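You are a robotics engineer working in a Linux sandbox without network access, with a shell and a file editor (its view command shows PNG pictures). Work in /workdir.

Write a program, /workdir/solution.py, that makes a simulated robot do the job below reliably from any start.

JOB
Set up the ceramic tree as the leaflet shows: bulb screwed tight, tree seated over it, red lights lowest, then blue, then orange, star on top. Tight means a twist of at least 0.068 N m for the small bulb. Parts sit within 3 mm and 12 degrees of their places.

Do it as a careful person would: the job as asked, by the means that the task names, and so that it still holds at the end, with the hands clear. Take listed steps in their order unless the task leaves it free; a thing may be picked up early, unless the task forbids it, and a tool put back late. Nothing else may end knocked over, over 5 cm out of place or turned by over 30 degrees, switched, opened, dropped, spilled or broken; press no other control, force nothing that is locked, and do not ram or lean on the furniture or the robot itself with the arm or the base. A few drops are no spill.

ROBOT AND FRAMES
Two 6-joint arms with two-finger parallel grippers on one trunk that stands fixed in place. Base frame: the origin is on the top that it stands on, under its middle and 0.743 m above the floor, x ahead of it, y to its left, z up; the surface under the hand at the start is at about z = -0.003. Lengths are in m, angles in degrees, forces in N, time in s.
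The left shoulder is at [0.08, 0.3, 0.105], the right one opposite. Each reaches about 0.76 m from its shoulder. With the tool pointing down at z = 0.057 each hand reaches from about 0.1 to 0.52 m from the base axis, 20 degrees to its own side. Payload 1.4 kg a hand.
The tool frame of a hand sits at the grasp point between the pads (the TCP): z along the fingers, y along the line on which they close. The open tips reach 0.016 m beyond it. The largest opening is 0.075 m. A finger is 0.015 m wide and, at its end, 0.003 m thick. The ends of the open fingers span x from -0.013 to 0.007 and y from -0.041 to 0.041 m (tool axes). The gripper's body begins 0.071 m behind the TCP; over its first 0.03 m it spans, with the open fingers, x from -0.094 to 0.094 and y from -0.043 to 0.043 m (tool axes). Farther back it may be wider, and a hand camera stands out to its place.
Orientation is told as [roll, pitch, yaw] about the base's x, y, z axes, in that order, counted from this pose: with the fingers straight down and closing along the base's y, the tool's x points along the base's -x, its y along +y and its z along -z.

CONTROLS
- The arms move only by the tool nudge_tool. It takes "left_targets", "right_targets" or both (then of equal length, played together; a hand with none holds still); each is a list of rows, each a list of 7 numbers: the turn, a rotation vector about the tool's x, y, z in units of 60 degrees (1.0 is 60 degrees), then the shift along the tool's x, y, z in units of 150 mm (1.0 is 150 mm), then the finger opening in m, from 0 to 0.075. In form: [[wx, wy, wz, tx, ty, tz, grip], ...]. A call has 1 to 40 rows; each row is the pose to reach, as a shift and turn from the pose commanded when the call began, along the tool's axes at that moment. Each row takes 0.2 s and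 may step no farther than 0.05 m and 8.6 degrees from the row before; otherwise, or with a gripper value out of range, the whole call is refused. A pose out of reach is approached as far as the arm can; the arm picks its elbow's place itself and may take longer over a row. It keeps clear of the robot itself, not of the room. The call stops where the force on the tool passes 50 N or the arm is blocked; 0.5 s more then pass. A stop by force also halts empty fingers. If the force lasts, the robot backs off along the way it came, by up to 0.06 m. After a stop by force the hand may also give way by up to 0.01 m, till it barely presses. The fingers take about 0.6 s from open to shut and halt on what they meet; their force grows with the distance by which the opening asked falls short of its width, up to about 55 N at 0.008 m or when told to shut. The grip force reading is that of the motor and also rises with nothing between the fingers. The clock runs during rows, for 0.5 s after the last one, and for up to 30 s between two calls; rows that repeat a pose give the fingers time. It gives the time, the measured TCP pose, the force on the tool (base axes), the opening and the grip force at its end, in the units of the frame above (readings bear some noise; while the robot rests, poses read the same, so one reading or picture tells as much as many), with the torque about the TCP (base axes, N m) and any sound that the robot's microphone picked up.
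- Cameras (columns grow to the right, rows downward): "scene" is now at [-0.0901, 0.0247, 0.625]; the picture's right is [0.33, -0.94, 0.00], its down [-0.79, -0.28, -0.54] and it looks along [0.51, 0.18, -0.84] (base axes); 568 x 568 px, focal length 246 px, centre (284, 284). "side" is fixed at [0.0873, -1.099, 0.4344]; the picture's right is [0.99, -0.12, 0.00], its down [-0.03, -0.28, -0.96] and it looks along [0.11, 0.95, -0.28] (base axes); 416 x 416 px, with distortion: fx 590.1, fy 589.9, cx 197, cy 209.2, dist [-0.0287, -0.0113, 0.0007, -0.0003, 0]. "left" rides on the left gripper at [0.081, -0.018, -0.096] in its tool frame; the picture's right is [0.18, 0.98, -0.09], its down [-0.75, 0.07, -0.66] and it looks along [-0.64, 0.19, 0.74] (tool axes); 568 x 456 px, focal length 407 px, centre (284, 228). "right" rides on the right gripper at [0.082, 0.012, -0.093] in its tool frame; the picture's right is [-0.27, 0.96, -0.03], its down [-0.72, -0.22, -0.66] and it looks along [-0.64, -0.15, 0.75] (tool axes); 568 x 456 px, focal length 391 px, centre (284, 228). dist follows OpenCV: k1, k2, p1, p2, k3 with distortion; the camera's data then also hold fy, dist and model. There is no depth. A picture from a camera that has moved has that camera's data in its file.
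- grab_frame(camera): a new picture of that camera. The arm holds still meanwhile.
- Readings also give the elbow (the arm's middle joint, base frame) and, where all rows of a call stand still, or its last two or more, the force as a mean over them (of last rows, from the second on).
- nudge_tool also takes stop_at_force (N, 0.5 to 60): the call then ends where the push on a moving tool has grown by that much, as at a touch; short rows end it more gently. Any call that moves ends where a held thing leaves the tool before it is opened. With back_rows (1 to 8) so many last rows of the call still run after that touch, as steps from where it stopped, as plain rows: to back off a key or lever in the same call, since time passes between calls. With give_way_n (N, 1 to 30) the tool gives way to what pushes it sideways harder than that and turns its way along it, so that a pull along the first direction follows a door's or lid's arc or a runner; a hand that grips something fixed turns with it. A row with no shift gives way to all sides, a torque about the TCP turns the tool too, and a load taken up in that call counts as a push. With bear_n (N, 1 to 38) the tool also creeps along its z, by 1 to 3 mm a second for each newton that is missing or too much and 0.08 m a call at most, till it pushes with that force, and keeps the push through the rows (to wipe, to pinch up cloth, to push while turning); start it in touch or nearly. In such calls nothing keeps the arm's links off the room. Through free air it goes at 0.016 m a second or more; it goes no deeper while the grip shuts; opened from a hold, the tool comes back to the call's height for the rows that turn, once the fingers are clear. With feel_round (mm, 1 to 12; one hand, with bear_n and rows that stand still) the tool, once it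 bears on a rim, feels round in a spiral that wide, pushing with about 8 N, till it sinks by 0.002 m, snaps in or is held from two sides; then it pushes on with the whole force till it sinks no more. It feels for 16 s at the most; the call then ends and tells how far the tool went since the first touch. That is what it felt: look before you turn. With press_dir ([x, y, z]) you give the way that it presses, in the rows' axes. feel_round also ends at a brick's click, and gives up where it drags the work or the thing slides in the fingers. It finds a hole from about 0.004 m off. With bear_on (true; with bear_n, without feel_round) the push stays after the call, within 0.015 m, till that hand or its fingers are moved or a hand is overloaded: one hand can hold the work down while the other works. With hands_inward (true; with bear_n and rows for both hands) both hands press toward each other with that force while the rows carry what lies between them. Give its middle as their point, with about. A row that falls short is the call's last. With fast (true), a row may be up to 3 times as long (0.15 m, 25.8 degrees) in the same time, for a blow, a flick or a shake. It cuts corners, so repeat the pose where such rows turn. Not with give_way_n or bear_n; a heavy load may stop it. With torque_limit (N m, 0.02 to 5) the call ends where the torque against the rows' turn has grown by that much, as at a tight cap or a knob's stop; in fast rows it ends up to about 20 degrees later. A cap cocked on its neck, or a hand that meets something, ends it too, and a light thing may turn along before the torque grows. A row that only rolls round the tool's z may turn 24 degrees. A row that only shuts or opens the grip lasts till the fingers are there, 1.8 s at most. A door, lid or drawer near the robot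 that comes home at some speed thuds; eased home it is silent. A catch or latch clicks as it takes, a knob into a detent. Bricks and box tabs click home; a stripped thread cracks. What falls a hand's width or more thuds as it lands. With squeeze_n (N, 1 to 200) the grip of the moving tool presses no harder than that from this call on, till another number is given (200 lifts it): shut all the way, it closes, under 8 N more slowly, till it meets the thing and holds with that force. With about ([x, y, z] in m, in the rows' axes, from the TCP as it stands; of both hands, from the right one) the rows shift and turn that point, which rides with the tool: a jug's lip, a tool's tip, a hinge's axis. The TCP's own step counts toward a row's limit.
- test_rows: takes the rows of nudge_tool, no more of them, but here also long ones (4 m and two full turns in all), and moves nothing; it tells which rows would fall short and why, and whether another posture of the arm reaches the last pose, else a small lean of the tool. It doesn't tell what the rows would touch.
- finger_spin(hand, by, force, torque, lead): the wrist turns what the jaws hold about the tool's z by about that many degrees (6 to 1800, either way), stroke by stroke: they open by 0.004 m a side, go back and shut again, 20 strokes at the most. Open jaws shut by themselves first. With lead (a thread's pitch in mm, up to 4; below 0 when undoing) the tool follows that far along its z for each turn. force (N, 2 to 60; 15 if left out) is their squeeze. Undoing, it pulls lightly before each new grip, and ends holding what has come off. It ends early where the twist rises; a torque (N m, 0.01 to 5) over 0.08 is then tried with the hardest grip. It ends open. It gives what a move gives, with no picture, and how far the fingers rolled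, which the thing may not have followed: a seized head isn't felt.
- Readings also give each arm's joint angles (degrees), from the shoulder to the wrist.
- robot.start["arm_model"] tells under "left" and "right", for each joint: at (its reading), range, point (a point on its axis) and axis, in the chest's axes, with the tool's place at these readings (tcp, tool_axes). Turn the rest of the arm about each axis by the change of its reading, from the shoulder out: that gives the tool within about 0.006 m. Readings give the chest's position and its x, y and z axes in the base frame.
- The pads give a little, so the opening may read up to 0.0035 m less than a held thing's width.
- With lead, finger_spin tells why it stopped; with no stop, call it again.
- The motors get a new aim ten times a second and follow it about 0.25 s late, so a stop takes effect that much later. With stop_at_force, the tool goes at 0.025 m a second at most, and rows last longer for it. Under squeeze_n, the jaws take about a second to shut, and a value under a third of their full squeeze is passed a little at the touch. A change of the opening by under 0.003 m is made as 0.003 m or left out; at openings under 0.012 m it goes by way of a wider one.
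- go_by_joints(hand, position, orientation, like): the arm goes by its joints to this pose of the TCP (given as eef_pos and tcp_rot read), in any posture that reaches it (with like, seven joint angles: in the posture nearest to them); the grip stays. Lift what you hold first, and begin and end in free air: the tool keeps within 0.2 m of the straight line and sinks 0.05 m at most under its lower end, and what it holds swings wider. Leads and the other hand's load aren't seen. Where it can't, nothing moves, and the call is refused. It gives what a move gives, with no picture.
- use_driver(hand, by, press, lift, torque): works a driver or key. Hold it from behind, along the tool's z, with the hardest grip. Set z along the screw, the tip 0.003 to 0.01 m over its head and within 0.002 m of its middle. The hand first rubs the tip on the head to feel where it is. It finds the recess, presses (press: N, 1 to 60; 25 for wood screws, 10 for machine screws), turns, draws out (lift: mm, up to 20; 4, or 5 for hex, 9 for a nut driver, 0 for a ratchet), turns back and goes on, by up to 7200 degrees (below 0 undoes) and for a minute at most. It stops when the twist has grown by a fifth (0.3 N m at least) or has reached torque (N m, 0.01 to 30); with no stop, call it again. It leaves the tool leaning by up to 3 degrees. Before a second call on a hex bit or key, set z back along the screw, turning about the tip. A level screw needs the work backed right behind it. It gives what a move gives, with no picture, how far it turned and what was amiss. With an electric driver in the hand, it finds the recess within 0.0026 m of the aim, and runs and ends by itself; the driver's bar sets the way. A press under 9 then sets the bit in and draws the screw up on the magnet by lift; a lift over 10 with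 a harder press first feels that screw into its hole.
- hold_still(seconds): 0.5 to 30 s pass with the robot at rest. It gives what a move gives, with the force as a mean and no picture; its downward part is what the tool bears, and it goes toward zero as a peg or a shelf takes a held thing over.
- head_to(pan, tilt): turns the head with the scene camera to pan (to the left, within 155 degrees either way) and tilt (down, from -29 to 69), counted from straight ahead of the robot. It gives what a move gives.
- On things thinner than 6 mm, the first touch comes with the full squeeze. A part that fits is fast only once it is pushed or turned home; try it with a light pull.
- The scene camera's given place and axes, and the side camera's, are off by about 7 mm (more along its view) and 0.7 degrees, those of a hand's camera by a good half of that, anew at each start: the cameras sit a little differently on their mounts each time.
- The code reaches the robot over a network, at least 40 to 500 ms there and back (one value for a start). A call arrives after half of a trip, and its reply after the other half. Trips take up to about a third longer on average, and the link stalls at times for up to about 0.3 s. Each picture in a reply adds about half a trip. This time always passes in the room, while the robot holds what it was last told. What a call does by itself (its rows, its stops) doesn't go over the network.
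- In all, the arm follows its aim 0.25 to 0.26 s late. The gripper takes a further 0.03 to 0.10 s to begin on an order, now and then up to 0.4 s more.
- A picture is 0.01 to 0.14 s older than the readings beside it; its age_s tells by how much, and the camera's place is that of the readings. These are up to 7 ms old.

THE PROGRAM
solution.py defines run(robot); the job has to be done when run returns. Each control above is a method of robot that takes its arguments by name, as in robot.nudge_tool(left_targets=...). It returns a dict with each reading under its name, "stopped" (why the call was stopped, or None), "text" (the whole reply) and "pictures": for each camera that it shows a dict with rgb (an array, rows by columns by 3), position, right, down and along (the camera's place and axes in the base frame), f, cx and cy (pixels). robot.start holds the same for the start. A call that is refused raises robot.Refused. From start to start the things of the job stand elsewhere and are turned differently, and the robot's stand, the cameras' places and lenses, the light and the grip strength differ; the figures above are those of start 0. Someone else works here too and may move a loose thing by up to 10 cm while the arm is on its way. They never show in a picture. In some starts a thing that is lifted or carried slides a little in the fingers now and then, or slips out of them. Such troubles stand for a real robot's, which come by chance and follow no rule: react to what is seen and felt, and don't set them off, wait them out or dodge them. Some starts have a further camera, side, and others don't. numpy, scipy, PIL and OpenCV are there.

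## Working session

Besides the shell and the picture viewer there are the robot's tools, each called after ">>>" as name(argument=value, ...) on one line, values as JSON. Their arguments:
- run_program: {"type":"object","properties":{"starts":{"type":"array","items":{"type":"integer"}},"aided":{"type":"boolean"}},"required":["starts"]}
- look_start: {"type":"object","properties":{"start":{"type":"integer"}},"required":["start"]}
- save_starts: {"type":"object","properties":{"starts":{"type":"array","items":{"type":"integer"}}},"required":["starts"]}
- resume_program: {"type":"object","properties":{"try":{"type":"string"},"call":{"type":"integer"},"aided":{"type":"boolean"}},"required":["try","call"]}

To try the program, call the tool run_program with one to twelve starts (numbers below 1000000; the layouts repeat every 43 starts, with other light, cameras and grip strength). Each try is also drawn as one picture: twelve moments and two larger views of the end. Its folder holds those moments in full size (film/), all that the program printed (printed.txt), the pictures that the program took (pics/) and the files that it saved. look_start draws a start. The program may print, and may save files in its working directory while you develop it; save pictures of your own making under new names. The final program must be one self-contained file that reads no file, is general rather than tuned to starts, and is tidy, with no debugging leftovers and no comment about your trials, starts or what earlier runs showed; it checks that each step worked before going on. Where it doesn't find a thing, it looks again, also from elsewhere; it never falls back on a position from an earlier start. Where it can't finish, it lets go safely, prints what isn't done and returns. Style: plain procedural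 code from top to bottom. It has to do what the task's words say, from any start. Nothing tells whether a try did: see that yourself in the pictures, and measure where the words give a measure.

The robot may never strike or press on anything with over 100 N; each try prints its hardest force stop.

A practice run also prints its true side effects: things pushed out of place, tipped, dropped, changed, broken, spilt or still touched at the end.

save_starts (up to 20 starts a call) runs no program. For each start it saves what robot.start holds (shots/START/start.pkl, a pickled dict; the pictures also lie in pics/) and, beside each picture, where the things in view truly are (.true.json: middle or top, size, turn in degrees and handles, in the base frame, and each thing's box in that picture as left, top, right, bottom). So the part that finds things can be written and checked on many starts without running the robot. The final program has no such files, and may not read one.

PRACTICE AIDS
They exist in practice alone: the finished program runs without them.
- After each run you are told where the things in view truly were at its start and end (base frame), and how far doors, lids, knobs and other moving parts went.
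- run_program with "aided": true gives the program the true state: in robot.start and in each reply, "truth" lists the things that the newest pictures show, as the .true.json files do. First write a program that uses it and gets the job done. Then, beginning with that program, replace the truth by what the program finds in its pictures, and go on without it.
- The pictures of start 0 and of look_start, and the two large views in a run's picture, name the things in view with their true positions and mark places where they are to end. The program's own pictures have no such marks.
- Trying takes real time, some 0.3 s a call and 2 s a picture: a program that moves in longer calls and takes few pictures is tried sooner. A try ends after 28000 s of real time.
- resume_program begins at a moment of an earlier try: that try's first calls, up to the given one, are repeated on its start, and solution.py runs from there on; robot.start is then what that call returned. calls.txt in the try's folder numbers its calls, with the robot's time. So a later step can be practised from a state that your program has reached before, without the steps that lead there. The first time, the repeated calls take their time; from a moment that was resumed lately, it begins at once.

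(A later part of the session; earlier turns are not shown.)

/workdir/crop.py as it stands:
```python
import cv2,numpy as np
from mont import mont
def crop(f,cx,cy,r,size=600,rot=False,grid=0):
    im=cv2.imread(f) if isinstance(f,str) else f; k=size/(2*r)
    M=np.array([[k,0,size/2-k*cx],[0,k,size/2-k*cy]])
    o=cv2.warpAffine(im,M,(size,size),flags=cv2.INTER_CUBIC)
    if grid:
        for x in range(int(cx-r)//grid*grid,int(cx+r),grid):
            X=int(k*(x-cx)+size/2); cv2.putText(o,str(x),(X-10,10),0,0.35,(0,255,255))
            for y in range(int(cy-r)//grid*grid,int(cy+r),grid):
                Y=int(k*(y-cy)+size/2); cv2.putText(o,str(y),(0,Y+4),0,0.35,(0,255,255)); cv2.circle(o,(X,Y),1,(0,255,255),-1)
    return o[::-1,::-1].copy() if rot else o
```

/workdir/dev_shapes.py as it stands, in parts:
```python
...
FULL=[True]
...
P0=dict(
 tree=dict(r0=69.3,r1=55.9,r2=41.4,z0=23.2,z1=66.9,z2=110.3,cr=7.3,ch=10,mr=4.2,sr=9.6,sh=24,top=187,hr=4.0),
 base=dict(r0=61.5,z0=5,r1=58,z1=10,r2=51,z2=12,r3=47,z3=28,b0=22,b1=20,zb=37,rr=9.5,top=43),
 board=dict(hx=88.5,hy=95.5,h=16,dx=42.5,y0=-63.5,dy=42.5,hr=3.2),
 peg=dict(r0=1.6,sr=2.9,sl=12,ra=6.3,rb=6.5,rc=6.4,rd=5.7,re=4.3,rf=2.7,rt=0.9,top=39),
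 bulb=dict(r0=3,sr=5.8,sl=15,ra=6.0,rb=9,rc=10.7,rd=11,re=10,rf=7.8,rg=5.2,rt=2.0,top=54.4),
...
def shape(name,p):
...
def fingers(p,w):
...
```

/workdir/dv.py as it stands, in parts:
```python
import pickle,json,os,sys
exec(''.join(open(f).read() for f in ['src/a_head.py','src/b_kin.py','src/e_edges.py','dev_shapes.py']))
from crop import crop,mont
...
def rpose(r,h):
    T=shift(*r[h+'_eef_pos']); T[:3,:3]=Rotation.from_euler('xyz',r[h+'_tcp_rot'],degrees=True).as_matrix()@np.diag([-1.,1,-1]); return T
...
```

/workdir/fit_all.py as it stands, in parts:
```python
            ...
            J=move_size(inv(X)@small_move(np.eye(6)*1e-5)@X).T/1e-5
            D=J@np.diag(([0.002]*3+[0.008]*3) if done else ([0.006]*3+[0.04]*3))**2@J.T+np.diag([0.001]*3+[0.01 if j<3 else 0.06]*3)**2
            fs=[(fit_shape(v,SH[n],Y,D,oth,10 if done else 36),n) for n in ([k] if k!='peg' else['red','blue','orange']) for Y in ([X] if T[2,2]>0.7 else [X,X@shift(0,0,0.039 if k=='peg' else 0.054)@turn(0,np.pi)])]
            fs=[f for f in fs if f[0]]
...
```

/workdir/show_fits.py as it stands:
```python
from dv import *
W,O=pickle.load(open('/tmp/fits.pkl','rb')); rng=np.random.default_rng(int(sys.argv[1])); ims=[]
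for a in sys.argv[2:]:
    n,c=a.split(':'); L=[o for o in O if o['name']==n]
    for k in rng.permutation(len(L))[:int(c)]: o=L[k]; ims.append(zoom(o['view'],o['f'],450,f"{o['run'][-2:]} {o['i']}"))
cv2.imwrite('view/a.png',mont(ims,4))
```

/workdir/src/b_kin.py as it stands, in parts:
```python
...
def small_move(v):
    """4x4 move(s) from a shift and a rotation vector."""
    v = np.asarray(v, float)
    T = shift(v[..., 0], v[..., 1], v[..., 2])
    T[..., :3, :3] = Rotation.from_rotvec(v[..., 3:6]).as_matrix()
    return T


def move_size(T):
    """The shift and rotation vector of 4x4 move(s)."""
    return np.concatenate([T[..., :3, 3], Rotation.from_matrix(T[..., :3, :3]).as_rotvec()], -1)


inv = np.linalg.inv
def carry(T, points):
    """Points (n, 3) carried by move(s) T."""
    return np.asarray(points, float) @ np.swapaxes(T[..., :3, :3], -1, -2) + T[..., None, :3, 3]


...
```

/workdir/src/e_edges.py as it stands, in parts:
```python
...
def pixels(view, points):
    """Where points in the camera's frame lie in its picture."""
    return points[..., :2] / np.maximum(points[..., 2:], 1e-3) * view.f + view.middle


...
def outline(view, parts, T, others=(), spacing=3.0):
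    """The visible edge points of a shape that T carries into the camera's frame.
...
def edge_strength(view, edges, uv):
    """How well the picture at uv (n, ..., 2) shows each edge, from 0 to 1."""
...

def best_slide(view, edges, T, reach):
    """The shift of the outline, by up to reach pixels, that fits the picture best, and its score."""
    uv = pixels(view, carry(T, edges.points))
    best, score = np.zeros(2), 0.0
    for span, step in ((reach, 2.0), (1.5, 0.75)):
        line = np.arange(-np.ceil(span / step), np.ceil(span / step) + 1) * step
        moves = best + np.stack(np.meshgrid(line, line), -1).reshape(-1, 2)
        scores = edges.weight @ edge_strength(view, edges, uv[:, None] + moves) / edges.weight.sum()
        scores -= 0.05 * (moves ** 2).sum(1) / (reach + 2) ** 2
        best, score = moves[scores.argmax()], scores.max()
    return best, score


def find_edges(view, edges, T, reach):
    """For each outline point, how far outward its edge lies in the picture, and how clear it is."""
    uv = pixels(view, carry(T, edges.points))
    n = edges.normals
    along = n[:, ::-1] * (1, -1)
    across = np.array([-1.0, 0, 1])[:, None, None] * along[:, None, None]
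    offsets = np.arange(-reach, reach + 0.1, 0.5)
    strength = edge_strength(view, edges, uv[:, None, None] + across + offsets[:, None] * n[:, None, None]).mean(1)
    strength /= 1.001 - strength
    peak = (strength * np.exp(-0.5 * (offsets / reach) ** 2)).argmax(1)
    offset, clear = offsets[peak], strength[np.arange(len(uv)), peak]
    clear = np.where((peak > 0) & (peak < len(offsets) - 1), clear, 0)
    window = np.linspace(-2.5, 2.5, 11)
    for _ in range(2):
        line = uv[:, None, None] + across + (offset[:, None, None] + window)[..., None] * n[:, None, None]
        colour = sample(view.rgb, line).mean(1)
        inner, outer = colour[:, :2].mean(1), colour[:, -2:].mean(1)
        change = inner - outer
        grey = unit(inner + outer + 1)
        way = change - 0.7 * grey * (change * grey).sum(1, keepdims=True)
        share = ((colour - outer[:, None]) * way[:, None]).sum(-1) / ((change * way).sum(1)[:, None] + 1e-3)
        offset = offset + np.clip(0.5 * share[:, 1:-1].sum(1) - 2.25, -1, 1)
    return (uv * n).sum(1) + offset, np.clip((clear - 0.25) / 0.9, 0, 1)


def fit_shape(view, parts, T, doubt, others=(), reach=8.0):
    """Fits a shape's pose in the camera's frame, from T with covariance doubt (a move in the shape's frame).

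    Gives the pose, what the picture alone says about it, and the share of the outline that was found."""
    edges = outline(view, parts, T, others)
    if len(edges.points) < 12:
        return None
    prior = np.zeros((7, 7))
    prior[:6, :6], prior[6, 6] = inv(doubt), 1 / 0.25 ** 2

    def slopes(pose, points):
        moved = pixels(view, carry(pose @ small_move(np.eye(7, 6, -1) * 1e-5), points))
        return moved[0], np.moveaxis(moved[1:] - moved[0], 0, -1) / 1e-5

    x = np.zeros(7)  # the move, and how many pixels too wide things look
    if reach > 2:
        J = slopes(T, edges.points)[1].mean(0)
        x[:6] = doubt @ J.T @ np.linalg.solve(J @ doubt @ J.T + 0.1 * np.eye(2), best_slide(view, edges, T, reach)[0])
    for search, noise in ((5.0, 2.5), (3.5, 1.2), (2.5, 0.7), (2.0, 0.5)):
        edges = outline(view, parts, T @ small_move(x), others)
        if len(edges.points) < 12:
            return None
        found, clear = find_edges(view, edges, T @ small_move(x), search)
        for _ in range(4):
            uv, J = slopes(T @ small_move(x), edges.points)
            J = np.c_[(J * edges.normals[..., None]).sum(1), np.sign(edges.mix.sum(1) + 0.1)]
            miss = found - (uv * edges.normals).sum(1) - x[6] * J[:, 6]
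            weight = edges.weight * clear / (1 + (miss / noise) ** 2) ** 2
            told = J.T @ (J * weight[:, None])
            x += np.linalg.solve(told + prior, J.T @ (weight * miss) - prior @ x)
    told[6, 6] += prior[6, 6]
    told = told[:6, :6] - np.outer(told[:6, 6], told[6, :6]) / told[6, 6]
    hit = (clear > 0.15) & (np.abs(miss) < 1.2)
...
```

View /workdir/view/a.png

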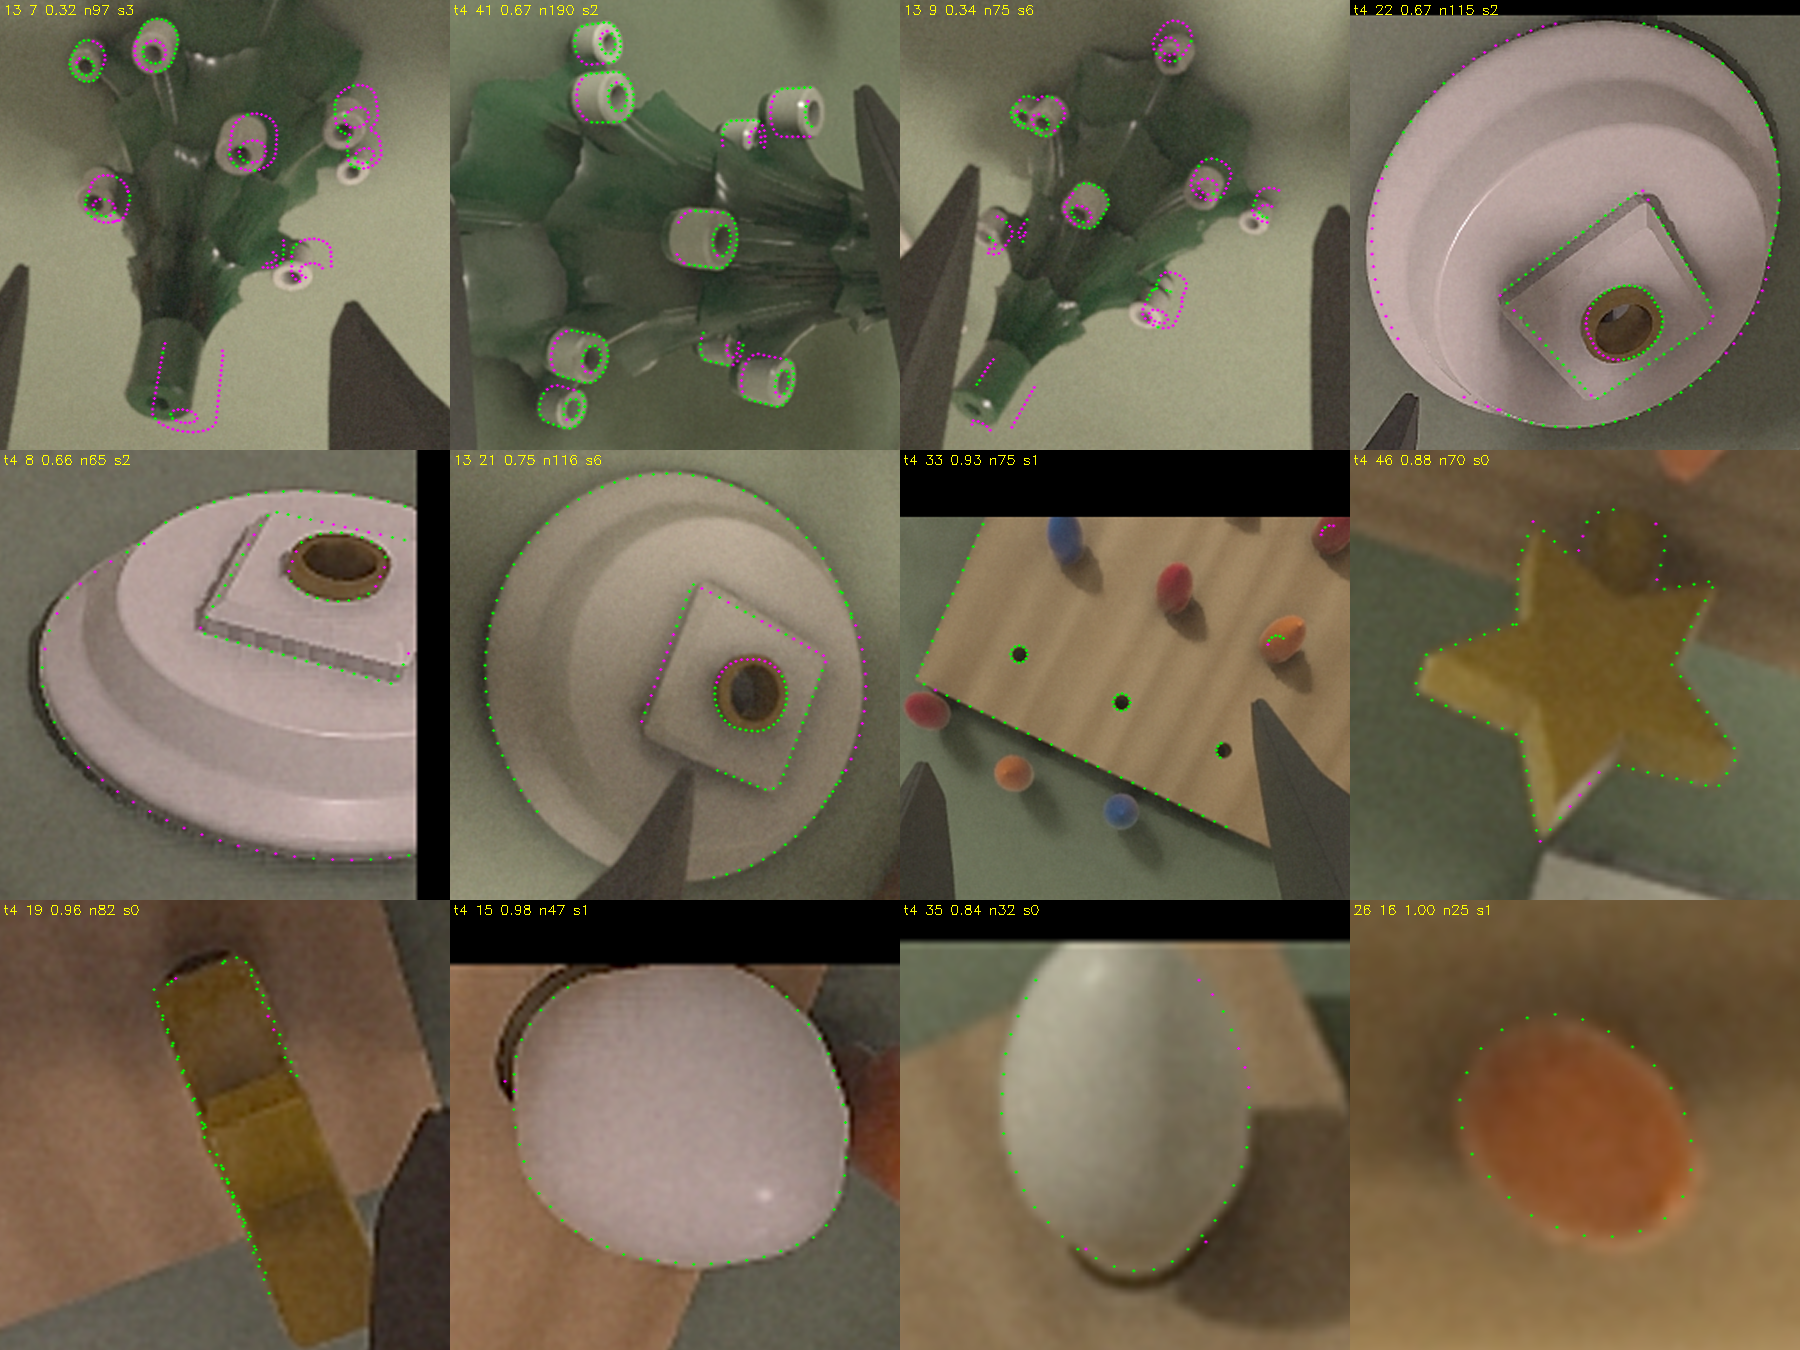

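```bash
cd /workdir && python3 - <<'E'
s=open('src/e_edges.py').read()
a=s.index('def best_slide'); b=s.index('def find_edges')
s=s[:a]+'''def pixel_slopes(view, T, points):
    """The pixels of a shape's points, and how they change with a small move of the shape."""
    moved = pixels(view, carry(T @ small_move(np.eye(7, 6, -1) * 1e-5), points))
    return moved[0], np.moveaxis(moved[1:] - moved[0], 0, -1) / 1e-5


def rough_fit(view, edges, T, doubt):
    """The move within the doubt that lays the outline best on the picture, to a pixel or two."""
    uv, J = pixel_slopes(view, T, edges.points)
    whole = J.mean(0)
    spread = whole @ doubt @ whole.T + 0.1 * np.eye(2)
    gain = doubt @ whole.T @ inv(spread)
    draws = np.random.default_rng(0).normal(size=(300, 6)) * np.linspace(0, 1.2, 300)[:, None] ** 0.4
    bends = draws @ np.linalg.cholesky(doubt).T @ (np.eye(6) - gain @ whole).T
    rank = np.arange(len(uv)) - np.searchsorted(edges.owner, edges.owner)
    starts = np.flatnonzero(rank % 12 == 0)
    slopes = np.add.reduceat(J, starts) / np.diff(np.r_[starts, len(uv)])[:, None, None]
    cells = np.clip(np.round(np.einsum("gij,kj->kgi", slopes, bends) / 2), -7, 7).astype(int)
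    cells, first = np.unique(cells, axis=0, return_index=True)
    reach, extra = int(np.clip(1.5 * np.sqrt(spread.diagonal().max()), 2, 24)), np.abs(cells).max()
    line = 2.0 * np.arange(-reach - extra, reach + extra + 1)
    moves = np.stack(np.meshgrid(line, line, indexing="ij"), -1)
    strength = edge_strength(view, edges, uv[:, None, None] + moves) * edges.weight[:, None, None]
    maps = np.add.reduceat(strength, starts) / edges.weight.sum()
    windows = np.lib.stride_tricks.sliding_window_view(maps, (2 * reach + 1,) * 2, (1, 2))
    moves = moves[extra:len(line) - extra, extra:len(line) - extra]
    scores = sum(windows[g, cells[:, g, 0] + extra, cells[:, g, 1] + extra] for g in range(len(starts)))
    scores -= 0.004 * (((moves @ inv(spread)) * moves).sum(-1) + 0.3 * (draws[first] ** 2).sum(1)[:, None, None])
    k, i, j = np.unravel_index(scores.argmax(), scores.shape)
    return bends[first[k]] + gain @ moves[i, j]


'''+s[b:]
a=s.index('    def slopes(pose'); b=s.index('    for search, noise')
s=s[:a].rstrip()+'''
    x = np.r_[rough_fit(view, edges, T, doubt), 0]  # the move, and how many pixels too wide bright things look
'''+s[b:]
s=s.replace("slopes(T @ small_move(x), edges.points)","pixel_slopes(view, T @ small_move(x), edges.points)").replace(", others=(), reach=8.0)",", others=())")
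open('src/e_edges.py','w').write(s)
s=open('fit_all.py').read().replace(",10 if done else 36","").replace("[0.04]*3","[0.035]*3")
open('fit_all.py','w').write(s)
E
cat > ba.py <<'E'
from dv import *
W,O=pickle.load(open('/tmp/fits.pkl','rb'))
kind=lambda n:'peg' if n in('red','blue','orange') else n
O=[o for o in O if o['f'].share>0.5]
FIX={('tree','top')}
idx={}
def slot(k,n):
    if k not in idx: idx[k]=np.arange(n)+sum(len(v) for v in idx.values())
    return idx[k]
CAM={}; OBJ={}; BIAS={}
for o in sorted(O,key=lambda o:-o['f'].count*(o['j']<3)):
    key=(o['run'],o['i']); T=W[o['run']][2][o['j']][1]
    if key not in CAM:
        if o['j']>=3: o['skip']=1; continue
        CAM[key]=T@inv(o['f'].pose)
    OBJ.setdefault((o['run'],o['j']),T if o['j']<3 else CAM[key]@o['f'].pose)
    slot(('c',)+key,6); slot(('o',o['run'],o['j']),6); slot(kind(o['name']),len(P0[kind(o['name'])])); slot(('b',o['run'],o['h']),1); BIAS[o['run'],o['h']]=0
O=[o for o in O if 'skip' not in o]
for it in range(int(sys.argv[1])):
    N=sum(len(v) for v in idx.values()); H=np.zeros((N,N)); g=np.zeros(N); FULL[0]=True
    SH={n:shape(n,P0[kind(n)]) for n in ['tree','base','board','red','blue','orange','bulb','star']}; FG=fingers(P0['finger'],0.075); FULL[0]=False
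    DS={n:[shape(n,{**P0[kind(n)],k:v+0.01}) for k,v in P0[kind(n)].items()] for n in SH}; stats={}
    for o in O:
        key=(o['run'],o['i']); C=CAM[key]; T=OBJ[o['run'],o['j']]; X=inv(C)@T; v=o['view']; n=o['name']
        oth=[(FG,inv(o['C'])@rpose(o['reply'],o['h']),0.006)]+[(SH[k2 if k2!='peg' else 'red'],inv(C)@OBJ.get((o['run'],j),T2),-0.0005 if k2=='board' else 0.001) for j,(k2,T2) in enumerate(W[o['run']][2]) if j!=o['j']]
        Y=X if it>1 else o['f'].pose
        e=outline(v,SH[n],Y,oth)
        if len(e.points)<10: continue
        found,clear=find_edges(v,e,Y,3.5 if it<5 else 2.5)
        def sup(parts,X):
            r=np.zeros(len(found))
            for k in np.unique(e.owner): m=e.owner==k; c=carry(X,parts[k].corners); r[m]=(e.normals[m]@pixels(v,c[c[:,2]>0.03]).T).max(1)
            return r
        nrm=lambda X:(pixels(v,carry(X,e.points))*e.normals).sum(-1)
        sg=np.sign(e.mix.sum(1)+0.1); r0=nrm(X); miss=found-r0-BIAS[o['run'],o['h']]*sg
        Jc=(nrm(inv(C@small_move(np.eye(6)*1e-5))@T)-r0).T/1e-5; Jo=(nrm(X@small_move(np.eye(6)*1e-5))-r0).T/1e-5
        s0=sup(SH[n],Y); Js=np.array([(sup(p,Y)-s0)/0.01 for p in DS[n]]).T
        if n=='board': Js[e.owner==0]=np.array([(pixels(v,carry(X,e.points*(1+0.01*np.array([(k==q)/P0[n][q] for q in('hx','hy','h')]))))*e.normals).sum(-1)-r0 for k in P0[n]]).T[e.owner==0]/0.01
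        J=np.c_[Jc,Jo,Js,sg]; w=e.weight*clear/(1+(miss/(8 if it<2 else 2 if it<6 else 1))**2)**2
        ii=np.r_[idx[('c',)+key],idx['o',o['run'],o['j']],idx[kind(n)],idx['b',o['run'],o['h']]]
        H[np.ix_(ii,ii)]+=J.T@(J*w[:,None]); g[ii]+=J.T@(w*miss); hit=(clear>0.15)&(np.abs(miss)<1.2)
        stats.setdefault(n,[]).append((hit.mean(),np.median(np.abs(miss[clear>0.15])) if hit.any() else 2)); o['Hc']=Jc.T@(Jc*w[:,None])
        if it>1: o['f'].pose=X; o['f'].edges=e; o['f'].hit=hit; o['f'].share=hit.mean()
    for k,ii in idx.items():
        if isinstance(k,str): H[ii,ii]+=[1e9 if (k,q) in FIX else 3 for q in P0[k]]
        elif k[0]=='c': H[ii,ii]+=1/np.array([0.01]*3+[0.05]*3)**2
        elif k[0]=='b': H[ii,ii]+=100; g[ii]-=100*BIAS[k[1:]]
        else:
            T0=W[k[1]][2][k[2]][1]; d=move_size(inv(T0)@OBJ[k[1:]]); wt=1/np.array([3e-4,3e-4,1e-5,1e-5,1e-5,0.006] if k[2]<3 else [0.01,0.01,0.01,0.1,0.1,0.1])**2
            H[ii,ii]+=wt; g[ii]-=wt*d*(k[2]<3)
    d=np.linalg.solve(H,g)
    for k,ii in idx.items():
        if isinstance(k,str):
            for q,x in zip(P0[k],d[ii]): P0[k][q]=round(P0[k][q]+float(np.clip(x,-1.5,1.5)),2)
        elif k[0]=='c': CAM[k[1:]]=CAM[k[1:]]@small_move(d[ii])
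        elif k[0]=='b': BIAS[k[1:]]+=d[ii][0]
        else: OBJ[k[1:]]=OBJ[k[1:]]@small_move(d[ii])
print({n:np.mean(v,0).round(2).tolist() for n,v in stats.items()}); print(np.array(list(BIAS.values())))
for k,v in P0.items(): print(k,' '.join(f'{a}={b}' for a,b in v.items()))
json.dump(P0,open('P.json','w')); pickle.dump((W,O),open('/tmp/fits.pkl','wb'))
pickle.dump((CAM,OBJ,W,[{k:v for k,v in o.items() if k not in('view','f')} for o in O]),open('/tmp/ba.pkl','wb'))
E
R="008_start13 008_start26 008_start4"; python3 fit_all.py $R | head -3; time python3 ba.py 10 | head -1; python3 fit_all.py $R | head -3; python3 ba.py 12;  python3 show_fits.py 0 tree:4 base:4
```

```text
tree [0.7  0.64 0.67 0.63 0.77 0.78 0.81 0.36 0.38 0.43 0.37 0.36 0.38 0.8  0.73 0.76 0.66 0.8  0.8  0.62 0.56 0.56 0.56 0.67 0.67 0.43 0.51 0.5  0.59 0.8 ]
base [0.68 0.52 0.67 0.59 0.58 0.57 0.76 0.8  0.78 0.8  0.74 0.75 0.78 0.67 0.78 0.66 0.58 0.6  0.59 0.72 0.62 0.59 0.72 0.69 0.61 0.7  0.78 0.72 0.78 0.67]
board [0.61 0.43 0.6  0.68 0.39 0.69 0.71 0.73 0.68 0.77 0.77 0.71 0.8  0.81 0.79 0.78 0.69 0.73 0.69 0.67 0.68 0.51 0.73 0.99 0.86 0.88 0.92 0.91 1.   0.94]
{'base': [0.85, 0.25], 'tree': [0.87, 0.31], 'board': [0.97, 0.15], 'star': [0.94, 0.32], 'red': [0.97, 0.21], 'blue': [0.95, 0.25], 'orange': [0.98, 0.24], 'bulb': [0.93, 0.2]}
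tree [0.85 0.82 0.82 0.81 0.87 0.88 0.85 0.8  0.81 0.81 0.81 0.81 0.91 0.85 0.82 0.81 0.86 0.87 0.86 0.8  0.78 0.78 0.78 0.87 0.88 0.88 0.74 0.73 0.77 0.91]
base [0.89 0.67 0.83 0.87 0.89 0.88 0.93 0.97 0.96 0.97 0.96 0.96 0.97 0.86 0.89 0.84 0.91 0.89 0.91 0.9  0.93 0.92 0.92 0.93 0.88 0.99 0.84 0.94 0.98 0.97]
board [0.66 0.66 0.7  0.56 0.65 0.58 0.83 0.61 0.74 0.71 0.79 0.82 0.7  0.8  0.84 0.85 0.79 0.68 0.73 0.75 0.74 0.73 0.54 0.75 0.99 0.87 0.87 0.89 0.93 0.92]
{'base': [0.85, 0.26], 'tree': [0.86, 0.32], 'board': [0.96, 0.14], 'star': [0.94, 0.32], 'red': [0.97, 0.22], 'blue': [0.95, 0.28], 'orange': [0.97, 0.24], 'bulb': [0.92, 0.21]}
[-0.13 -0.11 -0.1  -0.01 -0.04 -0.01]
tree r0=71.34 r1=57.39 r2=42.34 z0=19.66 z1=64.72 z2=109.85 cr=7.78 ch=12.19 mr=3.74 sr=10.44 sh=23.71 top=187.0 hr=3.86
base r0=62.09 z0=3.58 r1=57.87 z1=9.72 r2=51.35 z2=12.07 r3=46.94 z3=25.25 b0=22.06 b1=19.56 zb=34.71 rr=10.57 top=38.84
board hx=87.85 hy=94.89 h=15.17 dx=41.91 y0=-62.94 dy=41.93 hr=2.79
peg r0=1.06 sr=2.34 sl=11.28 ra=5.69 rb=6.2 rc=6.23 rd=5.71 re=4.49 rf=2.86 rt=1.23 top=38.79
bulb r0=3.0 sr=6.61 sl=15.1 ra=6.12 rb=8.66 rc=10.88 rd=11.07 re=10.3 rf=8.37 rg=5.98 rt=3.77 top=53.27
star cr=5.54 zc=38.52 R=23.22 r=10.21 t=5.79
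finger xa=6.5 xb=-4 ta=2.5 xc=7 xd=-22 tb=7 zb=-5 xe=8 tc=20 ya=0 yb=0 yc=0 zt=16 xf=-60 td=18 te=7 tf=2.5
real	0m21.459s
user	0m20.815s
sys	0m0.743s
```

View /workdir/view/a.png

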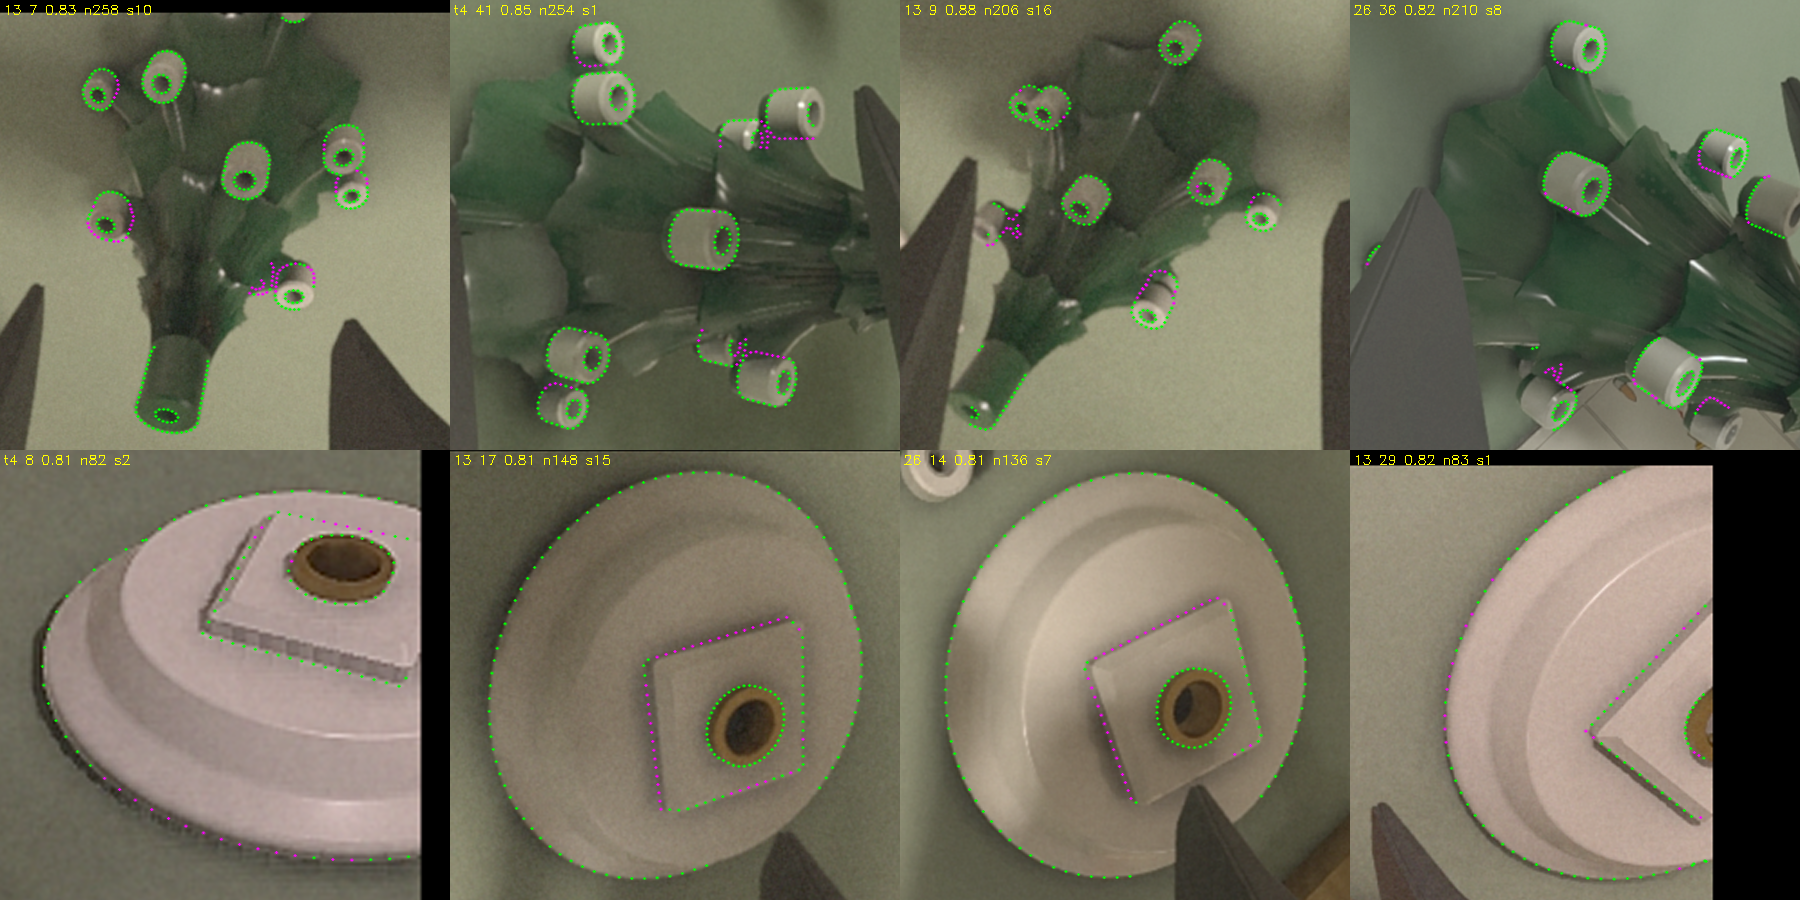

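```bash
cd /workdir && ls -la . src && cat src/a_head.py src/b_kin.py
```

```text
.:
total 116
drwxr-xr-x  8 agent agent  4096 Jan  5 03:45 .
drwxr-xr-x 22 root  root   4096 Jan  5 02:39 ..
-rw-r--r--  1 agent agent  1007 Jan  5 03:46 P.json
-rw-r--r--  1 agent agent  4151 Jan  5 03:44 ba.py
-rw-r--r--  1 agent agent   668 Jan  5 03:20 crop.py
-rw-r--r--  1 agent agent  3834 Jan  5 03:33 dev_collect.py
-rw-r--r--  1 agent agent  4025 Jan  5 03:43 dev_shapes.py
-rw-r--r--  1 agent agent  1451 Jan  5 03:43 dv.py
-rw-r--r--  1 agent agent   996 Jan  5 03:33 fake.py
-rw-r--r--  1 agent agent  3225 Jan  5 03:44 fit_all.py
-rw-r--r--  1 agent agent  4118 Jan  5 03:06 lib0.py
-rw-r--r--  1 agent agent   662 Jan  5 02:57 mont.py
drwxr-xr-x  2 agent agent  4096 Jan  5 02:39 pics
-rw-r--r--  1 agent agent   729 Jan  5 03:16 plot.py
drwxr-xr-x 12 agent agent  4096 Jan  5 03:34 runs
drwxr-xr-x 31 agent agent  4096 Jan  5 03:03 shots
-rw-r--r--  1 agent agent   352 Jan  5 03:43 show_fits.py
-rw-r--r--  1 agent agent 16071 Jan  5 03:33 solution.py
drwxr-xr-x  2 agent agent  4096 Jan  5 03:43 src
drwxr-xr-x  3 agent agent  4096 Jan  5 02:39 start0
-rw-r--r--  1 agent agent  1127 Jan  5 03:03 stats.py
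-rw-r--r--  1 agent agent  1576 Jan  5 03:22 t.py
drwxr-xr-x  2 agent agent  4096 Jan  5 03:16 view

src:
total 36
drwxr-xr-x 2 agent agent  4096 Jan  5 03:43 .
drwxr-xr-x 8 agent agent  4096 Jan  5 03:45 ..
-rw-r--r-- 1 agent agent   572 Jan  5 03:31 a_head.py
-rw-r--r-- 1 agent agent  3829 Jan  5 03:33 b_kin.py
-rw-r--r-- 1 agent agent  7836 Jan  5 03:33 d_plan.py
-rw-r--r-- 1 agent agent 10193 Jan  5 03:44 e_edges.py
"""Sets up the ceramic tree: bulb, tree, red, blue and orange lights, star."""
from types import SimpleNamespace

import cv2
import numpy as np
from scipy import ndimage
from scipy.optimize import least_squares
from scipy.spatial import ConvexHull
from scipy.spatial.transform import Rotation

MM = 0.001
DEG = np.pi / 180
UP = np.array([0.0, 0.0, 1.0])
SIDE = {"left": 1, "right": -1}
OTHER = {"left": "right", "right": "left"}

S = SimpleNamespace()  # all that is known about the robot and the room


class Trouble(Exception):
    """A step did not go as planned."""


# ---------------------------------------------------------------- geometry

def unit(v):
    return v / (np.linalg.norm(v, axis=-1, keepdims=True) + 1e-12)


def wrap(angle, period=2 * np.pi):
    return (angle + period / 2) % period - period / 2


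def turn(axis, angle):
    """4x4 turn(s) about the x, y or z axis (0, 1, 2)."""
    angle = np.asarray(angle, float)
    T = np.zeros(angle.shape + (4, 4))
    i, j = (axis + 1) % 3, (axis + 2) % 3
    T[..., axis, axis] = T[..., 3, 3] = 1
    T[..., i, i] = T[..., j, j] = np.cos(angle)
    T[..., j, i] = np.sin(angle)
    T[..., i, j] = -T[..., j, i]
    return T


def shift(x, y, z):
    """4x4 shift(s)."""
    v = np.stack(np.broadcast_arrays(x, y, z), -1)
    T = np.zeros(v.shape[:-1] + (4, 4)) + np.eye(4)
    T[..., :3, 3] = v
    return T


def small_move(v):
    """4x4 move(s) from a shift and a rotation vector."""
    v = np.asarray(v, float)
    T = shift(v[..., 0], v[..., 1], v[..., 2])
    T[..., :3, :3] = Rotation.from_rotvec(v[..., 3:6]).as_matrix()
    return T


def move_size(T):
    """The shift and rotation vector of 4x4 move(s)."""
    return np.concatenate([T[..., :3, 3], Rotation.from_matrix(T[..., :3, :3]).as_rotvec()], -1)


inv = np.linalg.inv


def carry(T, points):
    """Points (n, 3) carried by move(s) T."""
    return np.asarray(points, float) @ np.swapaxes(T[..., :3, :3], -1, -2) + T[..., None, :3, 3]


def point_of(T, point):
    return carry(T, [point])[..., 0, :]


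def heading(v):
    return np.arctan2(v[..., 1], v[..., 0])


# ---------------------------------------------------------------- the arms
# Joint angles are kept in radians, with the same signs for both arms.

TOOL = shift(0.044, 0, 0.1663)  # from the wrist's centre to the TCP
LOWEST = np.array([-145, -88, 2, -88, -84, -118]) * DEG
HIGHEST = np.array([145, 118, 175, 88, 84, 118]) * DEG


def shoulder(hand):
    return np.array([0.06, 0.3 * SIDE[hand], 0.105])


def links(hand, q):
    """The frames of the six links and of the TCP at joint angles q."""
    frames = [shift(*shoulder(hand)) @ turn(2, q[..., 0])]
    steps = [((0.02, 0, 0), 1), ((0, 0, 0.264), 1), ((-0.06, 0, 0.245), 1), ((0, 0, 0.074), 0), ((0, 0, 0), 2)]
    for j, (offset, axis) in enumerate(steps):
        frames.append(frames[-1] @ shift(*offset) @ turn(axis, q[..., j + 1]))
    return frames + [frames[-1] @ TOOL]


def tool_at(hand, q):
    return links(hand, q)[-1]


def joints_for(hand, T):
    """Joint angles that put the TCP at pose(s) T; NaN where it is out of reach."""
    wrist = (T @ inv(TOOL))[..., :3, 3] - shoulder(hand)
    yaw = heading(wrist)
    M = turn(2, -yaw) @ T
    lean = -np.arcsin(np.clip(M[..., 1, 2], -1, 1))
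    roll = np.arctan2(M[..., 1, 0], M[..., 1, 1])
    pitch = np.arctan2(M[..., 0, 2], M[..., 2, 2]) % (2 * np.pi)
    x = np.hypot(wrist[..., 0], wrist[..., 1]) - 0.02 - 0.074 * np.sin(pitch)
    z = wrist[..., 2] - 0.074 * np.cos(pitch)
    upper, fore = 0.264, np.hypot(0.06, 0.245)
    c = (x * x + z * z - upper ** 2 - fore ** 2) / (2 * upper * fore)
    bend = np.arccos(np.where(np.abs(c) <= 1, c, np.nan))
    lift = np.arctan2(x, z) - np.arctan2(fore * np.sin(bend), upper + fore * np.cos(bend))
    elbow = bend + np.arctan2(0.06, 0.245)
    return np.stack([yaw, lift, elbow, pitch - lift - elbow, lean, roll], -1)


def joint_room(q):
    """How far the arm is from a joint's end, from being stretched, or from having its wrist over the shoulder."""
    fore, pitch = q[..., 1] + q[..., 2], q[..., 1] + q[..., 2] + q[..., 3]
    out = 0.02 + 0.264 * np.sin(q[..., 1]) - 0.06 * np.cos(fore) + 0.245 * np.sin(fore) + 0.074 * np.sin(pitch)
    room = np.minimum(np.minimum(q - LOWEST, HIGHEST - q).min(-1), q[..., 2] - 24 * DEG)
    return np.nan_to_num(np.minimum(np.minimum(room, pitch - 20 * DEG), 4 * (out - 0.06)), nan=-1.0)
```

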